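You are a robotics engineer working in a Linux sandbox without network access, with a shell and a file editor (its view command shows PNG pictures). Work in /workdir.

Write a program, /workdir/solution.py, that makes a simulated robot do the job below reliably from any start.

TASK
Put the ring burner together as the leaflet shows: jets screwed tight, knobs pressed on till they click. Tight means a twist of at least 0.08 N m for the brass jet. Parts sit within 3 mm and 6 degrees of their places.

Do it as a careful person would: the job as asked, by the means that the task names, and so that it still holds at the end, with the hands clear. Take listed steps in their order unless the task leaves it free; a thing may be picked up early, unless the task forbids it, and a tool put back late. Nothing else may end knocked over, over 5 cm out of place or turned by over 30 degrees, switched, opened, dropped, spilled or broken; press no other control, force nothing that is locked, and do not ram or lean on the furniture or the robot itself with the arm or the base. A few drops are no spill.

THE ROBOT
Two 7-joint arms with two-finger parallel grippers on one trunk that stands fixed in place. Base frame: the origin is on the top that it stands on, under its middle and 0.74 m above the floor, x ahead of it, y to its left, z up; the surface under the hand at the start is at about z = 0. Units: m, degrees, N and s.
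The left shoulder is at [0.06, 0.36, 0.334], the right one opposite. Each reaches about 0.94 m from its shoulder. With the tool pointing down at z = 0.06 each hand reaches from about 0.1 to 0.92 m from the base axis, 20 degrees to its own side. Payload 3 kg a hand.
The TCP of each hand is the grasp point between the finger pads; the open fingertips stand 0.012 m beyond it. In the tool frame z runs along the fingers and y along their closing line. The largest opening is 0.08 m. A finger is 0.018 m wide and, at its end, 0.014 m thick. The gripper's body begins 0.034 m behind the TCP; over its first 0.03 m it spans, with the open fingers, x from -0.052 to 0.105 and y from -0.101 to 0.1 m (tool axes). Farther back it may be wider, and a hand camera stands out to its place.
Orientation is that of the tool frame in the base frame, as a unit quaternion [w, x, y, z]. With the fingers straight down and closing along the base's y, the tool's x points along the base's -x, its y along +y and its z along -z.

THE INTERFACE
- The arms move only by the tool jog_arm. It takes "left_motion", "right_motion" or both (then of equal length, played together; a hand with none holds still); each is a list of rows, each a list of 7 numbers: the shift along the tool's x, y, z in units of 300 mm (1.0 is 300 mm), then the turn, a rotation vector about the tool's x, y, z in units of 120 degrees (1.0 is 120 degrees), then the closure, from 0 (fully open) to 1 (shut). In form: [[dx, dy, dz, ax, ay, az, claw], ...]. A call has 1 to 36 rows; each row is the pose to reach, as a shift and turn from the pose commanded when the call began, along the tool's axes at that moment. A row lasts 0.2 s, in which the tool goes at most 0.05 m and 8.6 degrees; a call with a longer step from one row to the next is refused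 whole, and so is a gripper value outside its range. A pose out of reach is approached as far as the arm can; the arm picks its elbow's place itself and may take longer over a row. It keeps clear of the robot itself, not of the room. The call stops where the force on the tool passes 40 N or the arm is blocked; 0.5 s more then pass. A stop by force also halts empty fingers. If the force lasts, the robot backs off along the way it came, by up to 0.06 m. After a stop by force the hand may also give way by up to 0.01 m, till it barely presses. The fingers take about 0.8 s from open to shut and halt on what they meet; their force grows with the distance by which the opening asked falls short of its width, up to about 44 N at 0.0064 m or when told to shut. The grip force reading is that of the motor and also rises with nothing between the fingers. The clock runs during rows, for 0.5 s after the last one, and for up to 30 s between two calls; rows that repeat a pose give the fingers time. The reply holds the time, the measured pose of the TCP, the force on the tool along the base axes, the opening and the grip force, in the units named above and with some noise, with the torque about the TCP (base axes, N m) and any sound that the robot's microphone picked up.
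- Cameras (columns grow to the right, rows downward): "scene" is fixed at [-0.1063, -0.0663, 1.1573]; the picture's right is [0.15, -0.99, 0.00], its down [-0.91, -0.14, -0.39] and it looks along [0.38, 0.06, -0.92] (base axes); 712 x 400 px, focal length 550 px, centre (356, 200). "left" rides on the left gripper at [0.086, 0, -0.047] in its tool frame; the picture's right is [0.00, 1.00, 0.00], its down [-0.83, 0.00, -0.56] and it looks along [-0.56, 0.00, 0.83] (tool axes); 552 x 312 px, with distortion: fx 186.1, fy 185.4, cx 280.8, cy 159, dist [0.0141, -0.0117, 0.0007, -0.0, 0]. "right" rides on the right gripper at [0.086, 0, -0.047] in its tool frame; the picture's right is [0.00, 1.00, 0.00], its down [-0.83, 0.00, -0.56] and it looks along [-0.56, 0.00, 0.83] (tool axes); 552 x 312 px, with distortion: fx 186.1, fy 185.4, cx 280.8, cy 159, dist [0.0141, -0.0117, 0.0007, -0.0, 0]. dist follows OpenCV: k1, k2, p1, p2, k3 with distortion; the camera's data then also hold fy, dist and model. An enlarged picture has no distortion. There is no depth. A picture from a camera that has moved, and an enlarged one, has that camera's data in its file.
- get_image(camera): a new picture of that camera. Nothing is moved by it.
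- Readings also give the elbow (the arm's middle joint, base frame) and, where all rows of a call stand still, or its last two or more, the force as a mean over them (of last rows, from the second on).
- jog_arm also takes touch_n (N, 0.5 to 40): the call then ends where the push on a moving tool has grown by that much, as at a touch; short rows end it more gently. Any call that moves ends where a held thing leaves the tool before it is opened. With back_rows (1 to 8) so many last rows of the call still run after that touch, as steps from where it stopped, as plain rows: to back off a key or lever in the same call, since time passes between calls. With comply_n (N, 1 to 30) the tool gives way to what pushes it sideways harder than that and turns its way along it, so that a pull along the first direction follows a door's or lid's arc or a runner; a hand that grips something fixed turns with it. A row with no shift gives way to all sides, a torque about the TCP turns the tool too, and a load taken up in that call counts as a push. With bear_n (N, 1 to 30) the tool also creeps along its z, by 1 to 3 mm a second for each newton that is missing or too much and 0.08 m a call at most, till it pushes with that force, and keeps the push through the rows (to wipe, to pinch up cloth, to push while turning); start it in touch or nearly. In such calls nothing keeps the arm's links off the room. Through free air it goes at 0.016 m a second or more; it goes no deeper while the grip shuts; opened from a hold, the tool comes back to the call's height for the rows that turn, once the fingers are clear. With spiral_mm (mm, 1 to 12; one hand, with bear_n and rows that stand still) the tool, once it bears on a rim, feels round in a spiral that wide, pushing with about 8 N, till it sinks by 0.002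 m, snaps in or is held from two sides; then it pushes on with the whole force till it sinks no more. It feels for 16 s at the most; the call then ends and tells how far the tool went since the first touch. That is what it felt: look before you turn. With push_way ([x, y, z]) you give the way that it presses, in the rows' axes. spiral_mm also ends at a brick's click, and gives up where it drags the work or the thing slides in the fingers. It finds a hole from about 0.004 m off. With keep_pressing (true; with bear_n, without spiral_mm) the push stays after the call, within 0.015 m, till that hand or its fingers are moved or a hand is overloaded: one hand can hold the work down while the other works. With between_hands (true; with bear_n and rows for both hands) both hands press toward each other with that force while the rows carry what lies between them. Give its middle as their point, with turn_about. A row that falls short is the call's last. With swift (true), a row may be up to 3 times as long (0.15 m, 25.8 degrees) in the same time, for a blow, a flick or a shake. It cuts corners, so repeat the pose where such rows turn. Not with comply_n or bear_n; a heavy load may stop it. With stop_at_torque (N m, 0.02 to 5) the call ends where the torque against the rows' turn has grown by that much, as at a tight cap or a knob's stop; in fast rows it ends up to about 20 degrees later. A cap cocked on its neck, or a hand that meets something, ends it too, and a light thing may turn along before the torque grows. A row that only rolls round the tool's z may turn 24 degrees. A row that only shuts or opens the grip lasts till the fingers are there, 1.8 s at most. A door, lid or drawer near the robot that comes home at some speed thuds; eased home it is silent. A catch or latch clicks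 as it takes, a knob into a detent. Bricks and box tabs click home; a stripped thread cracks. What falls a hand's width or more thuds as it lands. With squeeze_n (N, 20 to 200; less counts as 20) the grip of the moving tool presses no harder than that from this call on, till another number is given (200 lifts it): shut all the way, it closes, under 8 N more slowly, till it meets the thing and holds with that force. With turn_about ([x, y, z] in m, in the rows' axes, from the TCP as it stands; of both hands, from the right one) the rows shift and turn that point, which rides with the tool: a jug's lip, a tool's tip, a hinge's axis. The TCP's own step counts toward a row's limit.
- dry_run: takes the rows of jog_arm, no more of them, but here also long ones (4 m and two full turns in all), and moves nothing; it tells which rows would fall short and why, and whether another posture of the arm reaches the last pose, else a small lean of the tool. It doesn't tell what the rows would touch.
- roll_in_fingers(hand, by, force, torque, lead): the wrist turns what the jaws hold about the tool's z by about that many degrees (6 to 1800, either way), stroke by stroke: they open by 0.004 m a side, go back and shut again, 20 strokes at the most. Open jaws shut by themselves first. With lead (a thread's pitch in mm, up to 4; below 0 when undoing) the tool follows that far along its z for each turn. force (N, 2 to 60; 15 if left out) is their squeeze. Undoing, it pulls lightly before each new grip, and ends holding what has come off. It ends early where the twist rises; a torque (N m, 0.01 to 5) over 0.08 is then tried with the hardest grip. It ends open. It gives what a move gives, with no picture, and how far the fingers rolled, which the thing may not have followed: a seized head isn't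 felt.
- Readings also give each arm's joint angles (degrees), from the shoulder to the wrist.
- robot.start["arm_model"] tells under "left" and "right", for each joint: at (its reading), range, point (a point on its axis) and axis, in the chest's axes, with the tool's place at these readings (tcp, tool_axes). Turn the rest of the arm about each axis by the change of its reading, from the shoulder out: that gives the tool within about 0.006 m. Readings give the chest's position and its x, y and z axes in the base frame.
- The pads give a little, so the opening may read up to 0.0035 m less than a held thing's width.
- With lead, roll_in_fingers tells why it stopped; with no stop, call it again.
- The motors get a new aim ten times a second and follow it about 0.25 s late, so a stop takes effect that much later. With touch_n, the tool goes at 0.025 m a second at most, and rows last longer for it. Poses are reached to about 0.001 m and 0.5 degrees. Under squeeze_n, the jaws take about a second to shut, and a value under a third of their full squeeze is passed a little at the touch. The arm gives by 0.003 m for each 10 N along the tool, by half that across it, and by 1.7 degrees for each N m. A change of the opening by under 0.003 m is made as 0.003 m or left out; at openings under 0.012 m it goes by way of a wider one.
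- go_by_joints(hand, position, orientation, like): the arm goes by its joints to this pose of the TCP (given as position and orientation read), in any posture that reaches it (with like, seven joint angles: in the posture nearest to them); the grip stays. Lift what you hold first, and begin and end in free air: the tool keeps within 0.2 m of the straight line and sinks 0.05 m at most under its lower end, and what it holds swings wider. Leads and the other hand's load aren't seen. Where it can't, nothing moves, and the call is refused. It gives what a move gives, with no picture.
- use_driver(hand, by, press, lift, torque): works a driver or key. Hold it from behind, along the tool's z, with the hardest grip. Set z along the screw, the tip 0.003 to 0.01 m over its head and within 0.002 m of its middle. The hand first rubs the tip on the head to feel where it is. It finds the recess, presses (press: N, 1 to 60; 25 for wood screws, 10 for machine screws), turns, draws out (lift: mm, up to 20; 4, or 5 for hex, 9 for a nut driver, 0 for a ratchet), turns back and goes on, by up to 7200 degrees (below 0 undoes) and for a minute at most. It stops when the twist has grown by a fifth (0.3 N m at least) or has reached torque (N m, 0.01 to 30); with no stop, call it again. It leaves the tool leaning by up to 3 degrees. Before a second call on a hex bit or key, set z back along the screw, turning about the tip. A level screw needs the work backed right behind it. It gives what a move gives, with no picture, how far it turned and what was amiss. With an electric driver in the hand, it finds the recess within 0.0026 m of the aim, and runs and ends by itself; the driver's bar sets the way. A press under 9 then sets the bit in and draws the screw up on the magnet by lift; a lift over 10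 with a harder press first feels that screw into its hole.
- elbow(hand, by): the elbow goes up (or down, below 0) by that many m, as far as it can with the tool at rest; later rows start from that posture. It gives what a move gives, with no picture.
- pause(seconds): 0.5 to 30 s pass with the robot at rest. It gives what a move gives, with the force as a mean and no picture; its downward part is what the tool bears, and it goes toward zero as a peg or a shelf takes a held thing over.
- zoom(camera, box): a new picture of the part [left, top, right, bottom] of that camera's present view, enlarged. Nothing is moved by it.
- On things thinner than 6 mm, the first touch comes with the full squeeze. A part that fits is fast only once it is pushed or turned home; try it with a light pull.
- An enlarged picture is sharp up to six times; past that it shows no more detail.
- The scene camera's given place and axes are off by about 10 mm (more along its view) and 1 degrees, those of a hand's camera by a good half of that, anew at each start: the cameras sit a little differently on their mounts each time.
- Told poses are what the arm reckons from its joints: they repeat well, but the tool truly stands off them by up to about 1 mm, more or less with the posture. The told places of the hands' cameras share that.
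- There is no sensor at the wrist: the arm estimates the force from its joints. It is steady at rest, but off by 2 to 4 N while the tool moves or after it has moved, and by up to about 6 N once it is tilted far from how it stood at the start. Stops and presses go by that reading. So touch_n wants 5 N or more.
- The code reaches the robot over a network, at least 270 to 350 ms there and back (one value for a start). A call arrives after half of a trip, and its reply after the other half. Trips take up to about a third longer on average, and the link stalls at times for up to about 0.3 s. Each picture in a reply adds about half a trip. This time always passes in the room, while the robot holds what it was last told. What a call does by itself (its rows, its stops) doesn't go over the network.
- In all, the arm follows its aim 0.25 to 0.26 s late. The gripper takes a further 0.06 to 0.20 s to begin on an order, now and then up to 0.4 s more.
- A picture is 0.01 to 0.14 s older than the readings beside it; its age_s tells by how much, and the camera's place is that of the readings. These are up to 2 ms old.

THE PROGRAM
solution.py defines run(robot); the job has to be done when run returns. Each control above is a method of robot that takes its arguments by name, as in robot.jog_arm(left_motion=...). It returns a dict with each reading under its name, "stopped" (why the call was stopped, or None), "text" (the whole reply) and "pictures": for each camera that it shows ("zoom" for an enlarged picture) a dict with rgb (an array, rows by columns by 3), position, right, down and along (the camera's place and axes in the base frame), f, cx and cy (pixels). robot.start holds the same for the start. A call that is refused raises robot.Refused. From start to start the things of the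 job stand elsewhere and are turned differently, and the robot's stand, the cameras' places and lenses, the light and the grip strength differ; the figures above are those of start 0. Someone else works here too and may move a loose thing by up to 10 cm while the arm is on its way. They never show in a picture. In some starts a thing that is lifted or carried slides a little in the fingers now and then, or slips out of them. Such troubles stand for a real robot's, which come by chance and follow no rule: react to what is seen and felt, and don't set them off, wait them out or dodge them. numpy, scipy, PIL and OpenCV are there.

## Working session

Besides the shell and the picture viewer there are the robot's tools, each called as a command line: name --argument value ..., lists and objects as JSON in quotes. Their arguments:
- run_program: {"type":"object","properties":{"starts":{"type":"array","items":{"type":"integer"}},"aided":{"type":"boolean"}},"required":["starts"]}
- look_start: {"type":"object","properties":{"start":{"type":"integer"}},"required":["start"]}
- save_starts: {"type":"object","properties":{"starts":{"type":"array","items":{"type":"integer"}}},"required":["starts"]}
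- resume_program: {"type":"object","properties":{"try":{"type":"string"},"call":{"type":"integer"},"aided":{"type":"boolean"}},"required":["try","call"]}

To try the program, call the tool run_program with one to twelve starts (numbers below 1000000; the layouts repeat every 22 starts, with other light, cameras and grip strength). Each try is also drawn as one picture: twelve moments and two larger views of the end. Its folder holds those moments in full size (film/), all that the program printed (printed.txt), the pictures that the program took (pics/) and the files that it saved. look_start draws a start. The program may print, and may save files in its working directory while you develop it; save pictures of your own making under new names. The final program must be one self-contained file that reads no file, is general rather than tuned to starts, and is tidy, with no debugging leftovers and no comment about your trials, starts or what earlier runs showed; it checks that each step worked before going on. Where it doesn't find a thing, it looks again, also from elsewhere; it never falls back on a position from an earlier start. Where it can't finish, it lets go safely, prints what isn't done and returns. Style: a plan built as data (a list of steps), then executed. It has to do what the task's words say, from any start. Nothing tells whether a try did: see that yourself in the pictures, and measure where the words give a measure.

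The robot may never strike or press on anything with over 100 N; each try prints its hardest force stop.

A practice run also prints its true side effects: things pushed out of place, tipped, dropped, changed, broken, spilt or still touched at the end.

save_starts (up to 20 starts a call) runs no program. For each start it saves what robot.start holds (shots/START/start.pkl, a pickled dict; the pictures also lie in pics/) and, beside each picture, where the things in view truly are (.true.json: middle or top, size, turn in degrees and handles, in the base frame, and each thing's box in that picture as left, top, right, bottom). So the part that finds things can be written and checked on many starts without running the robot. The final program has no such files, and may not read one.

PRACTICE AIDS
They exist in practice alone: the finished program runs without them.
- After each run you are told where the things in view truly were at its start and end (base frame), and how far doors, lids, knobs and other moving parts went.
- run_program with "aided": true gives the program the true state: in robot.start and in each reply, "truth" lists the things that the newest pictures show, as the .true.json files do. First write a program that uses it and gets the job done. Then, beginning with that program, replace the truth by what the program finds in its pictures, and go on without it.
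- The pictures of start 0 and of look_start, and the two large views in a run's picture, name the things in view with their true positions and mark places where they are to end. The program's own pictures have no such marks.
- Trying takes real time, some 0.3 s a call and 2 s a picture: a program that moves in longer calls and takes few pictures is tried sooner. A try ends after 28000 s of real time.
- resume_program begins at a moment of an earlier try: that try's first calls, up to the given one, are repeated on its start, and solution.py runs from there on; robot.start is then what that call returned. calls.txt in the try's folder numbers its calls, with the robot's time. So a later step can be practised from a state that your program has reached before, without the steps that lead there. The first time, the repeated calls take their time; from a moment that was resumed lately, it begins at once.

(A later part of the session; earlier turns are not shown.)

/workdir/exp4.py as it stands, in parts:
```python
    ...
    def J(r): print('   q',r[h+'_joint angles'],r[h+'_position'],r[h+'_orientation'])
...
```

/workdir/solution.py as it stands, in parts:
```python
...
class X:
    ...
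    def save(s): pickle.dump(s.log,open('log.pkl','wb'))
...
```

run_program --starts '[0]' --aided true

```text
start 0: the program ran to its end; ended at 68 s after 42 calls; force stops 0; side effects: none; picture: runs/008_start0/film.png
truly, at the start (base frame, m): burner frame middle [0.362, -0.035, 0.041], turned -90.0 degrees; mixing tube middle [0.205, 0.257, 0.027], turned -107.0 degrees; copper air collar middle [0.201, 0.4, 0.016], turned 0.0 degrees; mixing tube middle [0.143, 0.118, 0.032], turned 144.0 degrees; copper air collar middle [0.266, 0.278, 0.019], turned -71.0 degrees; mixing tube middle [0.142, -0.047, 0.032], turned -132.0 degrees; copper air collar middle [0.293, 0.411, 0.017], turned 157.0 degrees; burner ring middle [0.504, 0.364, 0.019], turned -53.0 degrees; centre burner cup middle [0.205, 0.2, 0.019], turned 161.0 degrees; brass flame ring middle [0.521, -0.396, 0.018], turned -88.0 degrees; brass flame cap middle [0.396, 0.175, 0.019], turned 54.0 degrees; pan support middle [0.27, -0.3, 0.056], turned 0.0 degrees; pan support middle [0.27, -0.348, 0.056], turned 0.0 degrees; pan support middle [0.27, -0.396, 0.056], turned 0.0 degrees; pan support middle [0.27, -0.444, 0.056], turned 0.0 degrees; brass jet middle [0.39, -0.22, 0.022], turned -90.0 degrees
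truly, at the end (base frame, m): burner frame middle [0.362, -0.035, 0.041], turned -90.0 degrees; mixing tube middle [0.205, 0.257, 0.027], turned -107.0 degrees; copper air collar middle [0.201, 0.4, 0.016], turned 0.0 degrees; mixing tube middle [0.143, 0.118, 0.032], turned 144.0 degrees; copper air collar middle [0.266, 0.278, 0.019], turned -71.0 degrees; mixing tube middle [0.142, -0.047, 0.032], turned -132.0 degrees; copper air collar middle [0.293, 0.411, 0.017], turned 157.0 degrees; burner ring middle [0.504, 0.364, 0.019], turned -53.0 degrees; centre burner cup middle [0.205, 0.2, 0.019], turned 161.0 degrees; brass flame ring middle [0.521, -0.396, 0.018], turned -88.0 degrees; brass flame cap middle [0.396, 0.175, 0.019], turned 54.0 degrees; pan support middle [0.27, -0.396, 0.056], turned 0.0 degrees; pan support middle [0.27, -0.444, 0.056], turned 0.0 degrees; brass jet middle [0.39, -0.22, 0.022], turned -90.0 degrees; brass jet middle [0.507, -0.201, 0.018], turned -45.0 degrees; brass jet middle [0.366, -0.253, 0.018], turned 133.0 degrees
0.45 -0.1   0.25] err mm [0.3 0.2 0.1] deg [ 0.12 -0.29 -0.26] F [-0.6, -3.1, 1.0] gap 0.08 None t 36.0 real 1.7 []
   q [23.8, 11.8, 20.4, 116.3, -25.7, 87.7, -25.4] [0.4503, -0.0998, 0.2501] [-0.26, -0.602, 0.722, -0.22]
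go right [ 0.45 -0.4   0.25] err mm [ 0.1 -0.3  0.3] deg [0.23 0.23 0.11] F [-1.8, 0.6, 1.1] gap 0.08 None t 39.2 real 2.2 []
   q [-0.7, -20.4, -5.4, 153.3, -2.3, 47.2, -4.3] [0.4501, -0.4003, 0.2503] [-0.002, -0.001, 1.0, 0.002]
go right [ 0.45 -0.3   0.25] err mm [ 0.3  0.3 -1.1] deg [-0.11  0.23  0.11] F [-1.6, -0.1, 1.0] gap 0.08 None t 40.8 real 1.3 []
   q [5.6, -19.7, 3.3, 152.9, 1.4, 46.9, 7.6] [0.4503, -0.2997, 0.2489] [-0.002, -0.001, 1.0, -0.001]
   q [48.5, -25.6, -40.6, 152.3, -21.9, 49.8, 25.3] [0.4504, -0.3002, 0.2499] [0.001, 0.0, 1.0, -0.002]
43.1
go right [ 0.45 -0.3   0.12] err mm [-0.6  0.5  0.3] deg [0.34 0.23 0.  ] F [-0.5, -0.8, 1.1] gap 0.08 None t 44.9 real 1.2 []
   q [58.1, 0.0, -49.3, 157.3, 0.9, 22.9, 8.0] [0.4494, -0.2995, 0.1203] [-0.002, 0.0, 1.0, 0.003]
go right [ 0.45 -0.3   0.25] err mm [-0.9  0.5 -0.2] deg [-0.11 -0.23  0.  ] F [-1.4, -0.3, 2.6] gap 0.08 None t 46.9 real 1.5 []
   q [49.4, -26.2, -41.4, 152.4, -22.5, 49.9, 26.0] [0.4491, -0.2995, 0.2498] [0.002, 0.0, 1.0, -0.001]
   q [-41.5, -30.4, 51.0, 151.6, 29.7, 52.6, -13.8] [0.4505, -0.3003, 0.2499] [0.001, 0.0, 1.0, 0.0]
50.5
go right [ 0.45 -0.3   0.12] err mm [-0.4  0.6  0.2] deg [0.   0.23 0.  ] F [-0.8, -0.8, 1.7] gap 0.08 None t 52.5 real 1.4 []
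   q [-67.8, 0.2, 76.6, 157.3, -0.5, 22.9, 9.2] [0.4496, -0.2994, 0.1202] [-0.002, 0.0, 1.0, 0.0]
go right [ 0.45 -0.3   0.25] err mm [-1.1  0.  -0.1] deg [ 0.11 -0.11  0.  ] F [-0.4, 0.7, -0.6] gap 0.08 None t 54.6 real 1.4 []
   q [-43.0, -31.8, 52.5, 151.6, 31.5, 53.4, -15.2] [0.4489, -0.3, 0.2499] [0.001, 0.0, 1.0, 0.001]
   q [74.1, -14.7, -62.4, 156.7, 155.2, -32.7, -146.5] [0.2899, -0.3501, 0.1597] [0.0, -0.002, 1.0, -0.001]
go right [ 0.29 -0.35  0.13] err mm [0.1 0.9 0.2] deg [ 0.   -0.11 -0.46] F [-1.6, -0.5, 2.3] gap 0.08 None t 60.4 real 1.0 []
   q [93.1, -11.2, -81.8, 157.0, 154.6, -26.7, -145.2] [0.2901, -0.3491, 0.1302] [0.001, 0.004, 1.0, 0.0]
go right [ 0.29 -0.35  0.25] err mm [  0.   -0.5 -81.6] deg [ 0.   -0.11 -0.46] F [-1.4, 0.2, 0.5] gap 0.08 None t 62.0 real 1.1 []
   q [58.0, -11.5, -49.4, 155.6, 163.8, -32.9, -156.7] [0.29, -0.3505, 0.1684] [0.001, 0.004, 1.0, 0.0]
   q [-56.0, 16.7, 127.6, 160.5, -24.6, 32.3, 4.0] [0.1449, 0.0002, 0.1597] [-0.001, -0.707, 0.707, 0.002]
```

```bash
cd /workdir; d=$(ls -d runs/* | tail -1); grep -v '^go' $d/printed.txt | head -30 | cut -c1-700
```

```text
   q [4.5, -20.0, 4.3, 153.0, 2.0, 46.8, 7.2] [0.4501, -0.3004, 0.25] [0.001, 0.0, 1.0, 0.0]
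DRY [0.45, -0.2, 0.2] 3 {'stopped': None, 'text': 'every row is in reach', 'every row is in reach': ''}
DRY [0.29, -0.35, 0.09] 6 {'stopped': None, 'text': "right hand would fall short: row 5, 6 (row 5: the arm would meet the robot's body; short by 0.008 m and 0.0 degrees; another posture of the arm reaches the last pose)", 'right hand would fall short': "row 5, 6 (row 5: the arm would meet the robot's body; short by 0.008 m and 0.0 degrees; another posture of the arm reaches the last pose)"}
DRY [0.142, -0.047, 0.05] 12 {'stopped': None, 'text': 'every row is in reach', 'every row is in reach': ''}
DRY [0.142, -0.047, 0.05] 12 {'stopped': None, 'text': 'every row is in reach', 'every row is in reach': ''}
DRY [0.142, -0.047, 0.05] 23 {'stopped': None, 'text': 'every row is in reach', 'every row is in reach': ''}
DRY [0.19, -0.3, 0.02] 9 {'stopped': None, 'text': "right hand would fall short: row 5, 6, 7, 8, 9 (row 5: the arm would meet the robot's body; short by 0.012 m and 0.0 degrees; no clear posture reaches the last pose from here)", 'right hand would fall short': "row 5, 6, 7, 8, 9 (row 5: the arm would meet the robot's body; short by 0.012 m and 0.0 degrees; no clear posture reaches the last pose from here)"}
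DRY [0.145, 0.44, 0.05] 21 {'stopped': None, 'text': "right hand would fall short: row 17, 18, 19, 20, 21 (row 17: the arm would meet the robot's body; short by 0.041 m and 0.0 degrees; no clear posture reaches the last pose from here)", 'right hand would fall short': "row 17, 18, 19, 20, 21 (row 17: the arm would meet the robot's body; short by 0.041 m and 0.0 degrees; no clear posture reaches the last pose from here)"}
[0, 0, 0] [0.4502, -0.3004, 0.25] [0.0, 0.0, 1.0, 0.0] 6.9
[0.0003, 0, 0] [0.4492, -0.3004, 0.2501] [0.0, 0.0, 1.0, 0.0] 8.1
[0.0003, 0, 0] [0.4492, -0.3004, 0.25] [0.0, 0.0, 1.0, 0.0] 9.3
[0.0003, 0, 0] [0.4492, -0.3004, 0.25] [0.0, 0.0, 1.0, 0.0] 10.5
[0.0003, 0, 0] [0.4492, -0.3004, 0.25] [0.0, 0.0, 1.0, 0.0] 11.7
[-0.001, 0, 0] [0.4492, -0.3004, 0.25] [0.0, 0.0, 1.0, 0.0] 12.9
[0, 0.0005, 0] [0.4492, -0.2995, 0.2496] [0.0, 0.0, 1.0, 0.0] 14.1
[0, 0.0005, 0] [0.4492, -0.2996, 0.2496] [0.0, 0.0, 1.0, 0.0] 15.4
[0, 0, 0.0005] [0.4492, -0.2996, 0.2496] [0.0, 0.0, 1.0, 0.0] 16.6
[0, 0, 0.02] [0.4494, -0.2996, 0.23] [0.0, 0.0, 1.0, 0.0] 17.8
[0, 0, -0.02] [0.4491, -0.2996, 0.25] [0.0, 0.0, 1.0, 0.0] 19.0
[0, 0, 0.02] [0.4494, -0.2996, 0.23] [0.0, 0.0, 1.0, 0.0] 20.2
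[0, 0, -0.02] [0.4496, -0.2996, 0.2498] [0.0, 0.0, 1.0, 0.0] 21.4
[0, 0, 0.02] [0.4498, -0.2988, 0.2295] [0.0, 0.0, 1.0, 0.0] 22.7
[0, 0, -0.02] [0.4498, -0.2989, 0.2499] [0.0, 0.0, 1.0, 0.0] 23.9
[0, 0, 0] [0.4498, -0.2989, 0.2498] [0.0, 0.0, 1.0, 0.0] 25.1
   q [13.8, -7.4, 19.8, 139.9, 3.3, 47.1, 31.2] [0.4501, -0.0999, 0.2491] [0.0, 0.0, 1.0, -0.001]
   q [14.0, 9.9, 18.8, 143.6, -6.9, 27.1, 38.6] [0.4498, -0.0999, 0.1205] [0.0, 0.0, 1.0, 0.0]
   q [13.4, -7.6, 20.1, 140.0, 3.6, 47.2, 31.0] [0.4498, -0.1005, 0.25] [0.0, 0.0, 1.0, 0.0]
   q [18.8, -7.1, 14.8, 139.7, 2.5, 47.5, -48.2] [0.4505, -0.1, 0.2501] [-0.001, -0.643, 0.766, 0.0]
   q [23.8, 11.8, 20.4, 116.3, -25.7, 87.7, -25.4] [0.4503, -0.0998, 0.2501] [-0.26, -0.602, 0.722, -0.22]
   q [-0.7, -20.4, -5.4, 153.3, -2.3, 47.2, -4.3] [0.4501, -0.4003, 0.2503] [-0.002, -0.001, 1.0, 0.002]
```

```bash
cd /workdir
mkdir -p src; cat > src/a_geometry.py <<'E'
import cv2
import numpy as np
from scipy.spatial.transform import Rotation

MM = 0.001
X, Y, Z = np.eye(3)


# ---------------------------------------------------------------- poses

def unit(v):
    return np.asarray(v, float) / (np.linalg.norm(v, axis=-1, keepdims=True) + 1e-12)


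def spin(vector):
    """Rotation matrix of a rotation vector in radians."""
    return cv2.Rodrigues(np.asarray(vector, float))[0]


def turn(axis, degrees):
    return spin(unit(axis) * np.radians(degrees))


def spin_vector(R):
    return Rotation.from_matrix(R).as_rotvec()


def angle(a, b):
    return np.degrees(np.arccos(np.clip(unit(a) @ unit(b), -1, 1)))


def swing(a, b):
    """The shortest rotation that takes direction a to direction b."""
    axis = np.cross(a, b)
    if np.linalg.norm(axis) < 1e-9:
        axis = np.cross(a, X if abs(unit(a)[0]) < 0.9 else Y)
    return turn(axis, angle(a, b))


def pose(p=(0, 0, 0), R=None):
    T = np.eye(4)
    T[:3, 3] = p
    if R is not None:
        T[:3, :3] = R
    return T


def inverse(T):
    return pose(-T[:3, :3].T @ T[:3, 3], T[:3, :3].T)


def apply(T, points):
    return np.asarray(points, float) @ T[:3, :3].T + T[:3, 3]


def shifted(T, by):
    return pose(T[:3, 3] + by, T[:3, :3])


def turned(T, R, about):
    return pose(about + R @ (T[:3, 3] - about), R @ T[:3, :3])


def apart(A, B):
    """Distance and angle in degrees between two poses."""
    return (np.linalg.norm(A[:3, 3] - B[:3, 3]),
            np.degrees(np.linalg.norm(spin_vector(A[:3, :3].T @ B[:3, :3]))))


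def between(A, B, step, step_degrees):
    """Poses along the straight way from A (left out) to B."""
    distance, degrees = apart(A, B)
    count = int(max(1, np.ceil(distance / step), np.ceil(degrees / step_degrees)))
    vector = spin_vector(A[:3, :3].T @ B[:3, :3])
    return [pose(A[:3, 3] + s * (B[:3, 3] - A[:3, 3]), A[:3, :3] @ spin(s * vector))
            for s in np.arange(1, count + 1) / count]


# ---------------------------------------------------------------- solids

class Solid:
    """A flat outline (mm) swept into space, with its signed distance and its edges."""

    def __init__(self, outlines, at):
        self.outlines = [np.array(o, float) * MM for o in outlines]
        self.at = np.eye(4) if at is None else at
        self.back = inverse(self.at)
        corners = np.vstack(self.outlines)
        self.cell = max(0.2 * MM, np.ptp(corners, axis=0).max() / 500)
        self.low = corners.min(0) - 12 * MM
        self.high = corners.max(0) + 12 * MM
        columns, rows = np.ceil((self.high - self.low) / self.cell).astype(int) + 1
        mask = np.zeros((rows, columns), np.uint8)
        cv2.fillPoly(mask, [np.round((o - self.low) / self.cell * 16).astype(np.int32)
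                            for o in self.filled()], 1, shift=4)
        outside, inside = (cv2.distanceTransform(m, cv2.DIST_L2, 5) for m in (1 - mask, mask))
        self.field = (outside - np.maximum(inside - 1, 0)) * self.cell

    def filled(self):
        return self.outlines

    def flat_distance(self, a, b):
        ca, cb = np.clip(a, self.low[0], self.high[0]), np.clip(b, self.low[1], self.high[1])
        near = self.field[((cb - self.low[1]) / self.cell + 0.5).astype(int),
                          ((ca - self.low[0]) / self.cell + 0.5).astype(int)]
        return near + np.hypot(a - ca, b - cb)

    def sides(self):
        for outline in self.outlines:
            yield from zip(outline, np.roll(outline, -1, axis=0))


def line(a, b, step):
    count = max(1, int(round(np.linalg.norm(np.subtract(b, a)) / step)))
    s = (np.arange(count)[:, None] + 0.5) / count
    return a + s * np.subtract(b, a), np.tile(unit(np.subtract(b, a)), (count, 1))


def circle(radius, z, step):
    count = max(10, int(2 * np.pi * radius / step))
    t = np.arange(count) * 2 * np.pi / count
    return (np.c_[radius * np.cos(t), radius * np.sin(t), np.full(count, z)],
            np.c_[-np.sin(t), np.cos(t), np.zeros(count)])


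def joined(pairs):
    return tuple(np.vstack(column) for column in zip(*pairs))


class Lathe(Solid):
    """A solid of revolution about z, from (radius, z) corners."""

    def __init__(self, profile, at=None):
        super().__init__([profile], at)

    def filled(self):
        outline = self.outlines[0].copy()
        outline[outline[:, 0] == 0, 0] = -12 * MM
        return [outline]

    def distance(self, p):
        return self.flat_distance(np.hypot(p[..., 0], p[..., 1]), p[..., 2])

    def creases(self, step):
        return joined(circle(r, z, step) for r, z in self.outlines[0] if r > 0)

    def contours(self, eye, step):
        """The lines along which the view from the eye grazes the cones and cylinders."""
        found = []
        for (r0, z0), (r1, z1) in self.sides():
            if abs(z1 - z0) < step or r0 + r1 == 0:
                continue
            cosine = (r0 + (r1 - r0) * (eye[2] - z0) / (z1 - z0)) / (np.hypot(*eye[:2]) + 1e-9)
            if abs(cosine) < 1:
                for t in np.arctan2(eye[1], eye[0]) + np.arccos(cosine) * np.array([-1, 1]):
                    way = np.array([np.cos(t), np.sin(t), 0])
                    found.append(line(r0 * way + z0 * Z, r1 * way + z1 * Z, step))
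        return found

    def skin(self, step):
        rings = [p for a, b in self.sides() for p in [a, *line(a, b, step)[0][1:]]]
        return np.vstack([circle(r, z, step)[0] for r, z in rings if r > 0])


class Prism(Solid):
    """Outlines in x and y (later ones are holes), drawn out between two heights."""

    def __init__(self, outlines, heights, at=None):
        super().__init__(outlines, at)
        self.heights = np.array(heights, float) * MM

    def distance(self, p):
        flat = self.flat_distance(p[..., 0], p[..., 1])
        tall = np.abs(p[..., 2] - self.heights.mean()) - np.ptp(self.heights) / 2
        return np.minimum(np.maximum(flat, tall), 0) + np.hypot(np.maximum(flat, 0), np.maximum(tall, 0))

    def creases(self, step):
        found = [line(np.r_[a, z], np.r_[b, z], step) for a, b in self.sides() for z in self.heights]
        found += [line(np.r_[a, self.heights[0]], np.r_[a, self.heights[1]], step)
                  for outline in self.outlines if len(outline) < 16 for a in outline]
        return joined(found)

    def contours(self, eye, step):
        return []

    def skin(self, step):
        grid = np.stack(np.meshgrid(*map(np.arange, self.low, self.high, (step, step))), -1).reshape(-1, 2)
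        face = grid[self.flat_distance(*grid.T) <= 0]
        rim = np.vstack([np.vstack([a, line(a, b, step)[0]]) for a, b in self.sides()])
        levels = np.linspace(*self.heights, int(np.ptp(self.heights) / step) + 2)
        return np.vstack([np.c_[face, np.full(len(face), z)] for z in self.heights]
                         + [np.c_[rim, np.full(len(rim), z)] for z in levels])


def rectangle(x0, x1, y0, y1):
    return [(x0, y0), (x1, y0), (x1, y1), (x0, y1)]


def block(x0, x1, y0, y1, z0, z1, at=None):
    return Prism([rectangle(x0, x1, y0, y1)], (z0, z1), at)


def polygon(radius, count, x=0, y=0, phase=0):
    t = np.radians(phase) + np.arange(count) * 2 * np.pi / count
    return np.c_[x + radius * np.cos(t), y + radius * np.sin(t)]


def mm(x=0, y=0, z=0, R=None):
    return pose(np.array([x, y, z]) * MM, R)


class Shape:
    """A rigid union of solids, less the bores."""

    def __init__(self, solids, bores=(), step=1.5):
        self.solids, self.bores, self.step = list(solids), list(bores), step * MM
        self.creases = joined((apply(s.at, p), t @ s.at[:3, :3].T)
                              for s in self.solids + self.bores for p, t in [s.creases(self.step)])
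        on_surface = np.abs(self.distance(self.creases[0])) < 0.8 * MM
        self.creases = tuple(column[on_surface] for column in self.creases)
        low, high = self.creases[0].min(0), self.creases[0].max(0)
        self.middle = (low + high) / 2
        self.radius = np.linalg.norm(self.creases[0] - self.middle, axis=1).max()
        self.skins = {}

    def distance(self, points):
        distance = np.min([s.distance(apply(s.back, points)) for s in self.solids], axis=0)
        for bore in self.bores:
            distance = np.maximum(distance, -bore.distance(apply(bore.back, points)))
        return distance

    def skin(self, step=4 * MM):
        if step not in self.skins:
            self.skins[step] = np.vstack([apply(s.at, s.skin(step)) for s in self.solids])
        return self.skins[step]

    def hides(self, points, eye):
        """Which of the points this shape hides from the eye (all in its own frame)."""
        way = unit(eye - points)
        nearest = np.sum((self.middle - points) * way, axis=1)
        half = self.radius ** 2 - np.sum((points + nearest[:, None] * way - self.middle) ** 2, axis=1)
        half = np.sqrt(np.maximum(half, 0))
        gone = np.maximum(nearest - half, 0.8 * MM)
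        end = np.minimum(nearest + half, np.linalg.norm(eye - points, axis=1) - 20 * MM)
        hidden = np.zeros(len(points), bool)
        live = np.flatnonzero(gone < end)
        while len(live):
            distance = self.distance(points[live] + gone[live, None] * way[live])
            hidden[live] = distance < -0.1 * MM
            gone[live] += np.maximum(distance, 0.4 * MM + 0.15 * np.minimum(gone[live], 15 * MM))
            live = live[~hidden[live] & (gone[live] < end[live])]
        return hidden

    def edges(self, eye, thin=1):
        """Points and tangents of the edges that are seen from the eye."""
        found = [self.creases]
        for s in self.solids:
            found += [(apply(s.at, p), t @ s.at[:3, :3].T) for p, t in s.contours(apply(s.back, eye), self.step)]
        points, tangents = (column[::thin] for column in joined(found))
        seen = ~self.hides(points, eye)
        return points[seen], tangents[seen]
E
cat > dev.py <<'E'
"""dev helpers: load modules into one namespace"""
import glob,pickle,sys,time,json
def source(upto='z'):
    return '\n\n'.join(open(f).read().rstrip('\n')+'\n' for f in sorted(glob.glob('/workdir/src/*.py')) if f.split('/')[-1][0]<=upto)
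def load(g,upto='z'):
    for f in sorted(glob.glob('/workdir/src/*.py')):
        if f.split('/')[-1][0]<=upto: exec(compile(open(f).read(),f,'exec'),g)
    g['np'].set_printoptions(precision=4,suppress=True,linewidth=200)
def montage(out,ims,cols):
    import numpy as np,cv2
    H=max(i.shape[0] for i in ims);W=max(i.shape[1] for i in ims)
    M=np.zeros(((len(ims)+cols-1)//cols*H,cols*W,3),np.uint8)
    for k,i in enumerate(ims): M[k//cols*H:k//cols*H+i.shape[0],k%cols*W:k%cols*W+i.shape[1]]=i
    cv2.imwrite(out,M[:,:,::-1])
E
cat > tmp/ba.py <<'E'
import sys; sys.path.insert(0,'/workdir'); import dev,pickle; dev.load(globals(),'a')
from scipy.optimize import least_squares
L=pickle.load(open('runs/005_start0/log.pkl','rb'))+pickle.load(open('runs/006_start0/log.pkl','rb'))
off=[]
for p in L:
    t,R=p['tcp']; off.append(np.r_[R.T@(p['position']-t),R.T@p['along']])
print(np.mean(off,0),np.std(off,0))
sift=cv2.SIFT_create(contrastThreshold=0.02)
F=[]
for p in L:
    g=cv2.cvtColor(p['rgb'],cv2.COLOR_RGB2GRAY); wide='dist' in p
    s=2 if wide else 1
    k,d=sift.detectAndCompute(cv2.resize(g,None,fx=s,fy=s,interpolation=cv2.INTER_CUBIC),None)
    if d is None: F.append(None); continue
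    u=(np.array([a.pt for a in k])+0.25)/s
    K=np.array([[p['f'],0,p['cx']],[0,p.get('fy',p['f']),p['cy']],[0,0,1]])
    n=cv2.undistortPoints(u[:,None],K,p.get('dist',np.zeros(5)))[:,0]
    F.append((unit(np.c_[n,np.ones(len(n))]),d,np.c_[p['right'],p['down'],p['along']],p['position']))
M=[]
bf=cv2.BFMatcher()
for i in range(len(F)):
  for j in range(i):
    if F[i] is None or F[j] is None or len(F[j][1])<3 or np.linalg.norm(F[i][3]-F[j][3])<0.03: continue
    for a,b in bf.knnMatch(F[i][1],F[j][1],k=2):
        if a.distance<0.7*b.distance: M.append((i,j,F[i][0][a.queryIdx],F[j][0][a.trainIdx]))
Ri=np.array([F[m[0]][2] for m in M]);Rj=np.array([F[m[1]][2] for m in M]);ci=np.array([F[m[0]][3] for m in M]);cj=np.array([F[m[1]][3] for m in M])
a=np.array([m[2] for m in M]);b=np.array([m[3] for m in M])
def res(x,full=False):
    S=spin(x[3:]);A=np.einsum('nij,nj->ni',Ri,a@S.T);B=np.einsum('nij,nj->ni',Rj,b@S.T)
    d=(cj+Rj@x[:3])-(ci+Ri@x[:3]); n=unit(np.cross(A,B)); e=np.sum(d*n,1)
    s=np.sum(np.cross(d,B)*n,1)/np.linalg.norm(np.cross(A,B),axis=1)
    return (e,s,ci+s[:,None]*A) if full else e
e,s,P=res(np.zeros(6),True); ok=(abs(e)<0.012)&(s>0.14)&(s<0.5)&(P[:,2]>-0.03)
r=least_squares(lambda x:res(x)[ok],np.zeros(6),loss='cauchy',f_scale=0.0005,x_scale=[1,1,1,4,4,4])
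print(ok.sum(),r.x[:3]*1000,np.degrees(r.x[3:]),np.median(abs(r.fun))*1000)
np.save('tmp/mount0r.npy',r.x)
E
python3 tmp/ba.py
```

```text
[ 0.086  -0.0003 -0.0471 -0.5624  0.0001  0.8269] [0.0004 0.0003 0.0002 0.0007 0.0012 0.0005]
3016 [ 1.8639 -0.3857 -0.4542] [0.1632 0.3145 0.1387] 0.5838518987925367
```

```bash
cd /workdir; cat > tmp/meas.py <<'E'
"""measure lathe profiles: overlay + refine free params"""
import sys; sys.path.insert(0,'/workdir'); import dev,pickle; dev.load(globals(),'a')
from scipy.optimize import least_squares
class V:
    def __init__(s,p,mount):
        R=np.c_[p['right'],p['down'],p['along']]; s.c=p['position']+R@mount[:3]; s.R=R@spin(mount[3:]); s.f=p['f']; s.cc=np.array([p['cx'],p['cy']])-0.5; s.rgb=p['rgb']
        s.im=cv2.GaussianBlur(np.log(p['rgb'].astype(np.float32)+15),(0,0),0.8)
    def project(s,P):
        v=(P-s.c)@s.R; return s.f*v[...,:2]/v[...,2:]+s.cc
def overlay(v,items,sc=2,crop=None):
    im=cv2.resize(v.rgb,None,fx=sc,fy=sc,interpolation=cv2.INTER_CUBIC)
    im=(255*(im/255.)**0.7).astype(np.uint8)
    for sh,T in items:
        p,t=sh.edges(apply(inverse(T),v.c)); u=(v.project(apply(T,p))+0.5)*sc-0.5
        for a in np.round(u).astype(int):
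            if 0<=a[0]<im.shape[1] and 0<=a[1]<im.shape[0]: cv2.circle(im,tuple(map(int,a)),1,(0,255,0),-1)
    if crop: 
        c=im.shape[1]//2; im=im[:,c-crop*sc//2:c+crop*sc//2]
    return im
def peaks(v,P,Tn,L):
    u=v.project(P); t=unit(v.project(P+Tn*1e-4)-u); n=np.c_[t[:,1],-t[:,0]]
    o=np.arange(-L,L+.1,0.5)
    S=0
    for k in(-2,0,2):
        g=(u+k*t)[:,None]+o[None,:,None]*n[:,None]
        S=S+cv2.remap(v.im,g[...,0].astype(np.float32),g[...,1].astype(np.float32),cv2.INTER_LINEAR,borderMode=cv2.BORDER_REPLICATE)/3
    G=np.linalg.norm(np.gradient(S,axis=1),axis=2)
    pk=(G[:,1:-1]>G[:,:-2])&(G[:,1:-1]>=G[:,2:]); W=np.zeros_like(G); W[:,1:-1]=pk*G[:,1:-1]
    W=W/(W+0.03)*np.exp(-0.5*(o/(L/2))**2); k=np.clip(W.argmax(1),1,len(o)-2); i=np.arange(len(k))
    sub=0.5*(G[i,k-1]-G[i,k+1])/(G[i,k-1]-2*G[i,k]+G[i,k+1]-1e-9)
    ok=(u>5).all(1)&(u<np.array(v.rgb.shape[1::-1])-5).all(1)
    return u+(o[k]+np.clip(sub,-1,1)*0.5)[:,None]*n,n,W[i,k]*ok
def refine(make,par,views,T,free,Ls=(10,8,6,4,3,3),posefree=(0,1),viewfree=0.5):
    """make(par)->profile(mm). per-view shift allowed"""
    par=dict(par); T=T.copy()
    for L in Ls:
        prof=np.array(make(**par),float); sh=Shape([Lathe(prof)],step=1.0)
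        D=[]
        for k in free:
            q=dict(par); q[k]+=0.01; D.append((np.array(make(**q),float)-prof)/0.01)
        A=[];B=[];Wt=[]; nv=len(views)
        for iv,v in enumerate(views):
            p,t=sh.edges(apply(inverse(T),v.c)); P=apply(T,p); tgt,n,w=peaks(v,P,t@T[:3,:3].T,L)
            rz=np.c_[np.hypot(p[:,0],p[:,1]),p[:,2]]*1000
            a=prof;b=np.roll(prof,-1,0); s=np.clip(np.sum((rz[:,None]-a)*(b-a),2)/np.sum((b-a)**2,1),0,1)
            j=np.linalg.norm(a+s[...,None]*(b-a)-rz[:,None],axis=2).argmin(1); s=s[np.arange(len(j)),j][:,None]
            u=v.project(P); J=np.zeros((len(p),len(free)+6+3*nv)); rad=unit(p*[1,1,0])
            f=lambda dP:np.sum((v.project(P+dP*1e-5)-u)*n,1)*100
            for k,d in enumerate(D):
                e=d[j]*(1-s)+np.roll(d,-1,0)[j]*s; J[:,k]=f((rad*e[:,:1]+Z*e[:,1:])@T[:3,:3].T)
            for k in range(3):
                J[:,len(free)+k]=f(np.eye(3)[k]); J[:,len(free)+3+k]=f(np.cross(np.eye(3)[k],P-T[:3,3])*17.45); J[:,len(free)+6+3*iv+k]=-f(np.eye(3)[k])
            A.append(J);B.append(np.sum((tgt-u)*n,1));Wt.append(w)
        A=np.vstack(A);B=np.concatenate(B);Wt=np.concatenate(Wt)
        pri=np.r_[np.full(len(free),1.0),[0.1 if k in posefree else 1e4 for k in range(6)],np.full(3*nv,3/viewfree)]**2
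        x=np.zeros(A.shape[1])
        for _ in range(6):
            w=Wt/(1+((B-A@x)/(L/5))**2); x=np.linalg.solve(A.T@(A*w[:,None])+np.diag(pri),A.T@(w*B))
        for k,n_ in enumerate(free): par[n_]+=x[k]
        y=x[len(free):]; T=pose(T[:3,3]+y[:3]*MM,spin(np.radians(y[3:6]))@T[:3,:3])
        for iv,v in enumerate(views): v.c=v.c+y[6+3*iv:9+3*iv]*MM
    print({k:round(float(v),2) for k,v in par.items()},T[:3,3],T[:3,2],'res',np.round(np.sqrt(np.sum(w*(B-A@x)**2)/w.sum()),2))
    return Shape([Lathe(make(**par))],step=1.0),T
mount=np.load('tmp/mount0r.npy')
L5=pickle.load(open('runs/005_start0/log.pkl','rb'));L6=pickle.load(open('runs/006_start0/log.pkl','rb'));L7=pickle.load(open('runs/007_start0/log.pkl','rb'))
E
cat > tmp/m1.py <<'E'
exec(open('tmp/meas.py').read())
ims=[]
def stud(r,c,z0,z1,rp,z2,c2): return [(0,z0),(r,z0),(r,z1-c),(r-c,z1),(rp,z1),(rp,z2-c2),(rp-c2,z2),(0,z2)]
vs=[V(L5[i],mount) for i in (1,3,5,7,9,11)]
def tri(vs,us):
    A=[];B=[]
    for v,u in zip(vs,us):
        d=unit(v.R@np.r_[(np.array(u)-v.cc)/v.f,1]); M=np.eye(3)-np.outer(d,d); A.append(M);B.append(M@v.c)
    return np.linalg.lstsq(np.vstack(A),np.concatenate(B),rcond=None)[0]
print(tri(vs,[(268,175),(269,177),(269,178),(268,175),(270,177),(268,167)]))
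print(tri([vs[0],vs[4]],[(84,174),(88,181)]),tri([vs[0],vs[4]],[(452,174),(453,178)]))
sh,T=refine(stud,dict(r=12,c=1,z0=20,z1=28,rp=4,z2=38,c2=0.5),vs,pose([0.38,-0.035,0]),['r','c','z0','z1','rp','z2'])
for v in vs[::2]: ims.append(overlay(v,[(sh,T)],4)[440:840,880:1280])
def jet(r,r2,z1,z2,rt,h): return [(0,0),(r,0),(r,z1),(r2,z2),(rt,h),(0,h)]
vs=[V(L6[i],mount) for i in (1,3,5)]
sh,T=refine(jet,dict(r=8.5,r2=8.3,z1=10,z2=14,rt=3,h=24),vs,pose([0.39,-0.22,0.01]),['r','r2','z2','rt','h'],posefree=(0,1))
for v in vs: ims.append(overlay(v,[(sh,T)],2)[100:500,320:720])
def valve(rp,z1,z2,c): return [(0,z1),(rp,z1),(rp,z2-c),(rp-c,z2),(0,z2)]
vs=[V(L6[i],mount) for i in (17,19,21)]
P=tri(vs,[(339/.85,85/.85),(345/.85,118/.85),(282/.85,233/.85)]);print('valve',P,tri(vs,[(104/.85,86/.85),(100/.85,119/.85),(293/.85,40/.85)]))
dev.montage('tmp/a.png',ims,3)
E
python3 tmp/m1.py
```

```text
[ 0.3799 -0.035   0.0451]
[ 0.3818 -0.1039  0.0432] [0.3831 0.0344 0.042 ]
{'r': 11.73, 'c': -0.01, 'z0': 20.15, 'z1': 28.95, 'rp': 3.69, 'z2': 37.6, 'c2': 0.5} [ 0.3801 -0.035   0.    ] [ 0. -0.  1.] res 0.44
{'r': 8.35, 'r2': 8.47, 'z1': 10.0, 'z2': 13.81, 'rt': 2.98, 'h': 23.61} [ 0.39   -0.2206  0.01  ] [-0.  0.  1.] res 0.45
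valve [ 0.2369 -0.0023  0.0565] [ 0.2371 -0.0696  0.0562]
```

View /workdir/tmp/a.png

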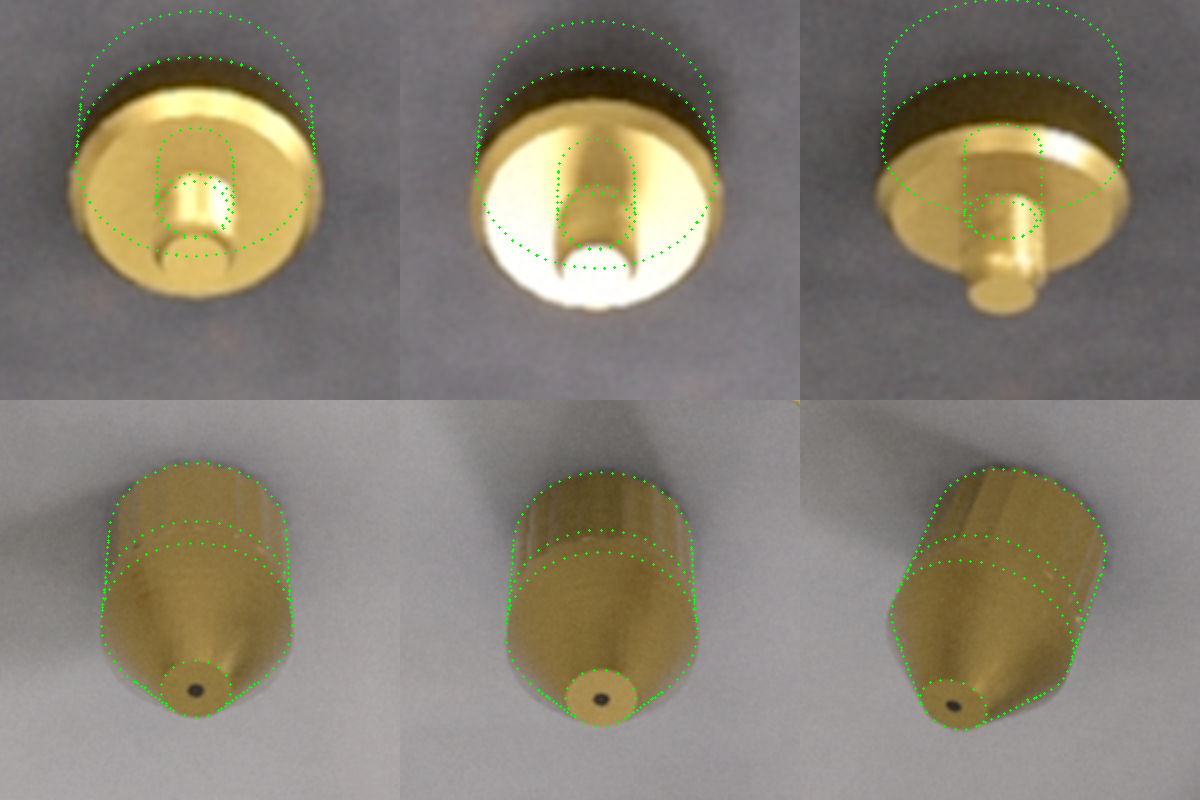

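```bash
cd /workdir; cat >> tmp/meas.py <<'E'
def tri(vs,us):
    A=[];B=[]
    for v,u in zip(vs,us):
        d=unit(v.R@np.r_[(np.array(u)-v.cc)/v.f,1]); M=np.eye(3)-np.outer(d,d); A.append(M);B.append(M@v.c)
    return np.linalg.lstsq(np.vstack(A),np.concatenate(B),rcond=None)[0]
def crop(v,sh,T,size=400):
    c=v.project(apply(T,sh.middle)); r=sh.radius*v.f/np.linalg.norm(apply(T,sh.middle)-v.c)*1.05
    sc=int(max(1,min(5,round(size/2/r)))); im=overlay(v,[(sh,T)],sc); c=(c*sc).astype(int)+size; im=cv2.copyMakeBorder(im,size,size,size,size,cv2.BORDER_CONSTANT)
    return im[c[1]-size//2:c[1]+size//2,c[0]-size//2:c[0]+size//2]
E
cat > tmp/m1.py <<'E'
exec(open('tmp/meas.py').read())
ims=[]
def do(make,par,vs,T,free,show=None,**k):
    print(make.__name__,end=' ')
    sh,T=refine(make,par,vs,T,free,**k)
    for i in (show or range(len(vs))): ims.append(crop(vs[i],sh,T))
    return sh,T
def stud(r,c,z0,z1,rp,z2,c2): return [(0,z0),(r,z0),(r,z1-c),(r-c,z1),(rp,z1),(rp,z2-c2),(rp-c2,z2),(0,z2)]
for y in (-0.035,-0.104,0.034):
    vs=[V(L5[i],mount) for i in ((1,3,5,7,9,11) if y==-0.035 else (1,9))]
    do(stud,dict(r=12,c=1.2,z0=29,z1=36,rp=4,z2=45,c2=0.7),vs,pose([0.38,y,0]),['r','c','z0','z1','rp','z2'] if y==-0.035 else [],show=[0,4] if y==-0.035 else [0],Ls=(5,4,3,3,3))
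def valve(rp,z1,z2,c): return [(0,z1),(rp,z1),(rp,z2-c),(rp-c,z2),(0,z2)]
for y in (-0.002,-0.069):
    do(valve,dict(rp=4,z1=44,z2=56.3,c=1),[V(L6[i],mount) for i in (17,19,21)],pose([0.237,y,0]),['rp','z1','z2','c'],show=[1],Ls=(5,4,3,3))
def cap(r,z0,z1,rt,h,rs): return [(0,0),(rs-1.5,0),(rs,1.5),(rs,z0),(r,z0),(r,z1),(rt,h),(0,h)]
do(cap,dict(r=28,z0=6,z1=14,rt=22,h=18,rs=22.5),[V(L6[i],mount) for i in (27,29)],pose([0.396,0.175,0.01]),['r','z0','z1','rt','h'])
def cup(r,h,ri,c,zf,rb,cb): return [(rb,0),(r,0),(r,h),(ri+c,h),(ri,h-c),(ri,zf),(rb+cb,zf),(rb,zf-cb)]
do(cup,dict(r=28,h=18,ri=23.5,c=1.3,zf=7,rb=15,cb=1.3),[V(L6[i],mount) for i in (31,33,34)],pose([0.205,0.2,0.01]),['r','h','ri','c','zf','rb','cb'],show=[0,1])
def collar(r,h,ri): return [(ri,0),(r,0),(r,h),(ri,h)]
do(collar,dict(r=22,h=18,ri=19),[V(L6[i],mount) for i in (35,34)],pose([0.266,0.278,0.01]),['r','ri'],show=[0])
def tube(rf,zf,r,z1,c,rs,h,c2,rb): return [(12.5,0),(rf,0),(rf,zf),(r,zf),(r,z1-c),(r-c,z1),(rs,z1),(rs,h-c2),(rs-c2,h),(rb,h),(rb,30),(12.5,30)]
do(tube,dict(rf=22,zf=3,r=18,z1=56,c=1.3,rs=14,h=63,c2=1.3,rb=9.5),[V(L6[i],mount) for i in (36,38,40)],pose([0.143,0.118,0.0]),['rf','zf','r','z1','c','rs','h','c2','rb'])
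def fring(r,z0,z1,ro,h,rt,ri,z2): return [(48,0),(86,0),(86,z0),(r,z0),(r,z1),(ro,h),(rt,h),(ri,z2),(ri,z0),(48,z0)]
do(fring,dict(r=90,z0=6,z1=11,ro=83,h=16,rt=51,ri=44,z2=11),[V(L6[i],mount) for i in (9,11)],pose([0.521,-0.396,0.01]),['r','z0','z1','ro','h','rt','ri','z2'],Ls=(5,4,3,3,3))
def bring(r,h,r2,zf,r3,ri): return [(ri,0),(r,0),(r,h),(r2,h),(r2,zf),(r3,zf),(r3,h),(ri,h)]
do(bring,dict(r=90,h=18,r2=86.5,zf=7,r3=48.5,ri=45),[V(L6[i],mount) for i in (44,)],pose([0.504,0.364,0.01]),['r2','zf','r3','ri'],Ls=(5,4,3,3,3))
dev.montage('tmp/a.png',ims,5)
E
python3 tmp/m1.py
```

```text
stud {'r': 12.08, 'c': 1.59, 'z0': 29.66, 'z1': 37.1, 'rp': 3.73, 'z2': 46.15, 'c2': 0.7} [ 0.38   -0.0352  0.    ] [-0. -0.  1.] res 0.35
stud {'r': 12.0, 'c': 1.2, 'z0': 29.0, 'z1': 36.0, 'rp': 4.0, 'z2': 45.0, 'c2': 0.7} [ 0.3805 -0.1033  0.    ] [-0.  0.  1.] res 0.48
stud {'r': 12.0, 'c': 1.2, 'z0': 29.0, 'z1': 36.0, 'rp': 4.0, 'z2': 45.0, 'c2': 0.7} [0.3802 0.033  0.    ] [-0.  0.  1.] res 0.47
valve {'rp': 3.87, 'z1': 43.77, 'z2': 55.53, 'c': 0.83} [ 0.2372 -0.0017 -0.    ] [-0. -0.  1.] res 0.41
valve {'rp': 3.92, 'z1': 44.23, 'z2': 56.17, 'c': 0.92} [ 0.237  -0.0692  0.    ] [0. 0. 1.] res 0.4
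cap {'r': 27.94, 'z0': 4.64, 'z1': 12.72, 'rt': 21.65, 'h': 17.48, 'rs': 22.5} [0.3954 0.1752 0.01  ] [ 0. -0.  1.] res 0.31
cup {'r': 27.96, 'h': 16.72, 'ri': 23.94, 'c': 1.03, 'zf': 6.8, 'rb': 14.61, 'cb': 1.53} [0.2044 0.2001 0.01  ] [-0.  0.  1.] res 0.34
collar {'r': 21.13, 'h': 18.0, 'ri': 19.02} [0.2649 0.2762 0.01  ] [-0.  0.  1.] res 0.41
tube {'rf': 21.91, 'zf': 3.21, 'r': 17.81, 'z1': 56.08, 'c': 0.68, 'rs': 13.92, 'h': 62.56, 'c2': 1.41, 'rb': 9.22} [0.1427 0.1172 0.    ] [-0. -0.  1.] res 0.41
fring {'r': 89.65, 'z0': 6.01, 'z1': 9.78, 'ro': 83.78, 'h': 16.07, 'rt': 51.86, 'ri': 44.08, 'z2': 11.56} [ 0.5212 -0.3966  0.01  ] [-0.  0.  1.] res 0.32
bring {'r': 90.0, 'h': 18.0, 'r2': 86.55, 'zf': 8.13, 'r3': 49.95, 'ri': 46.69} [0.5039 0.3643 0.01  ] [-0.  0.  1.] res 0.41
```

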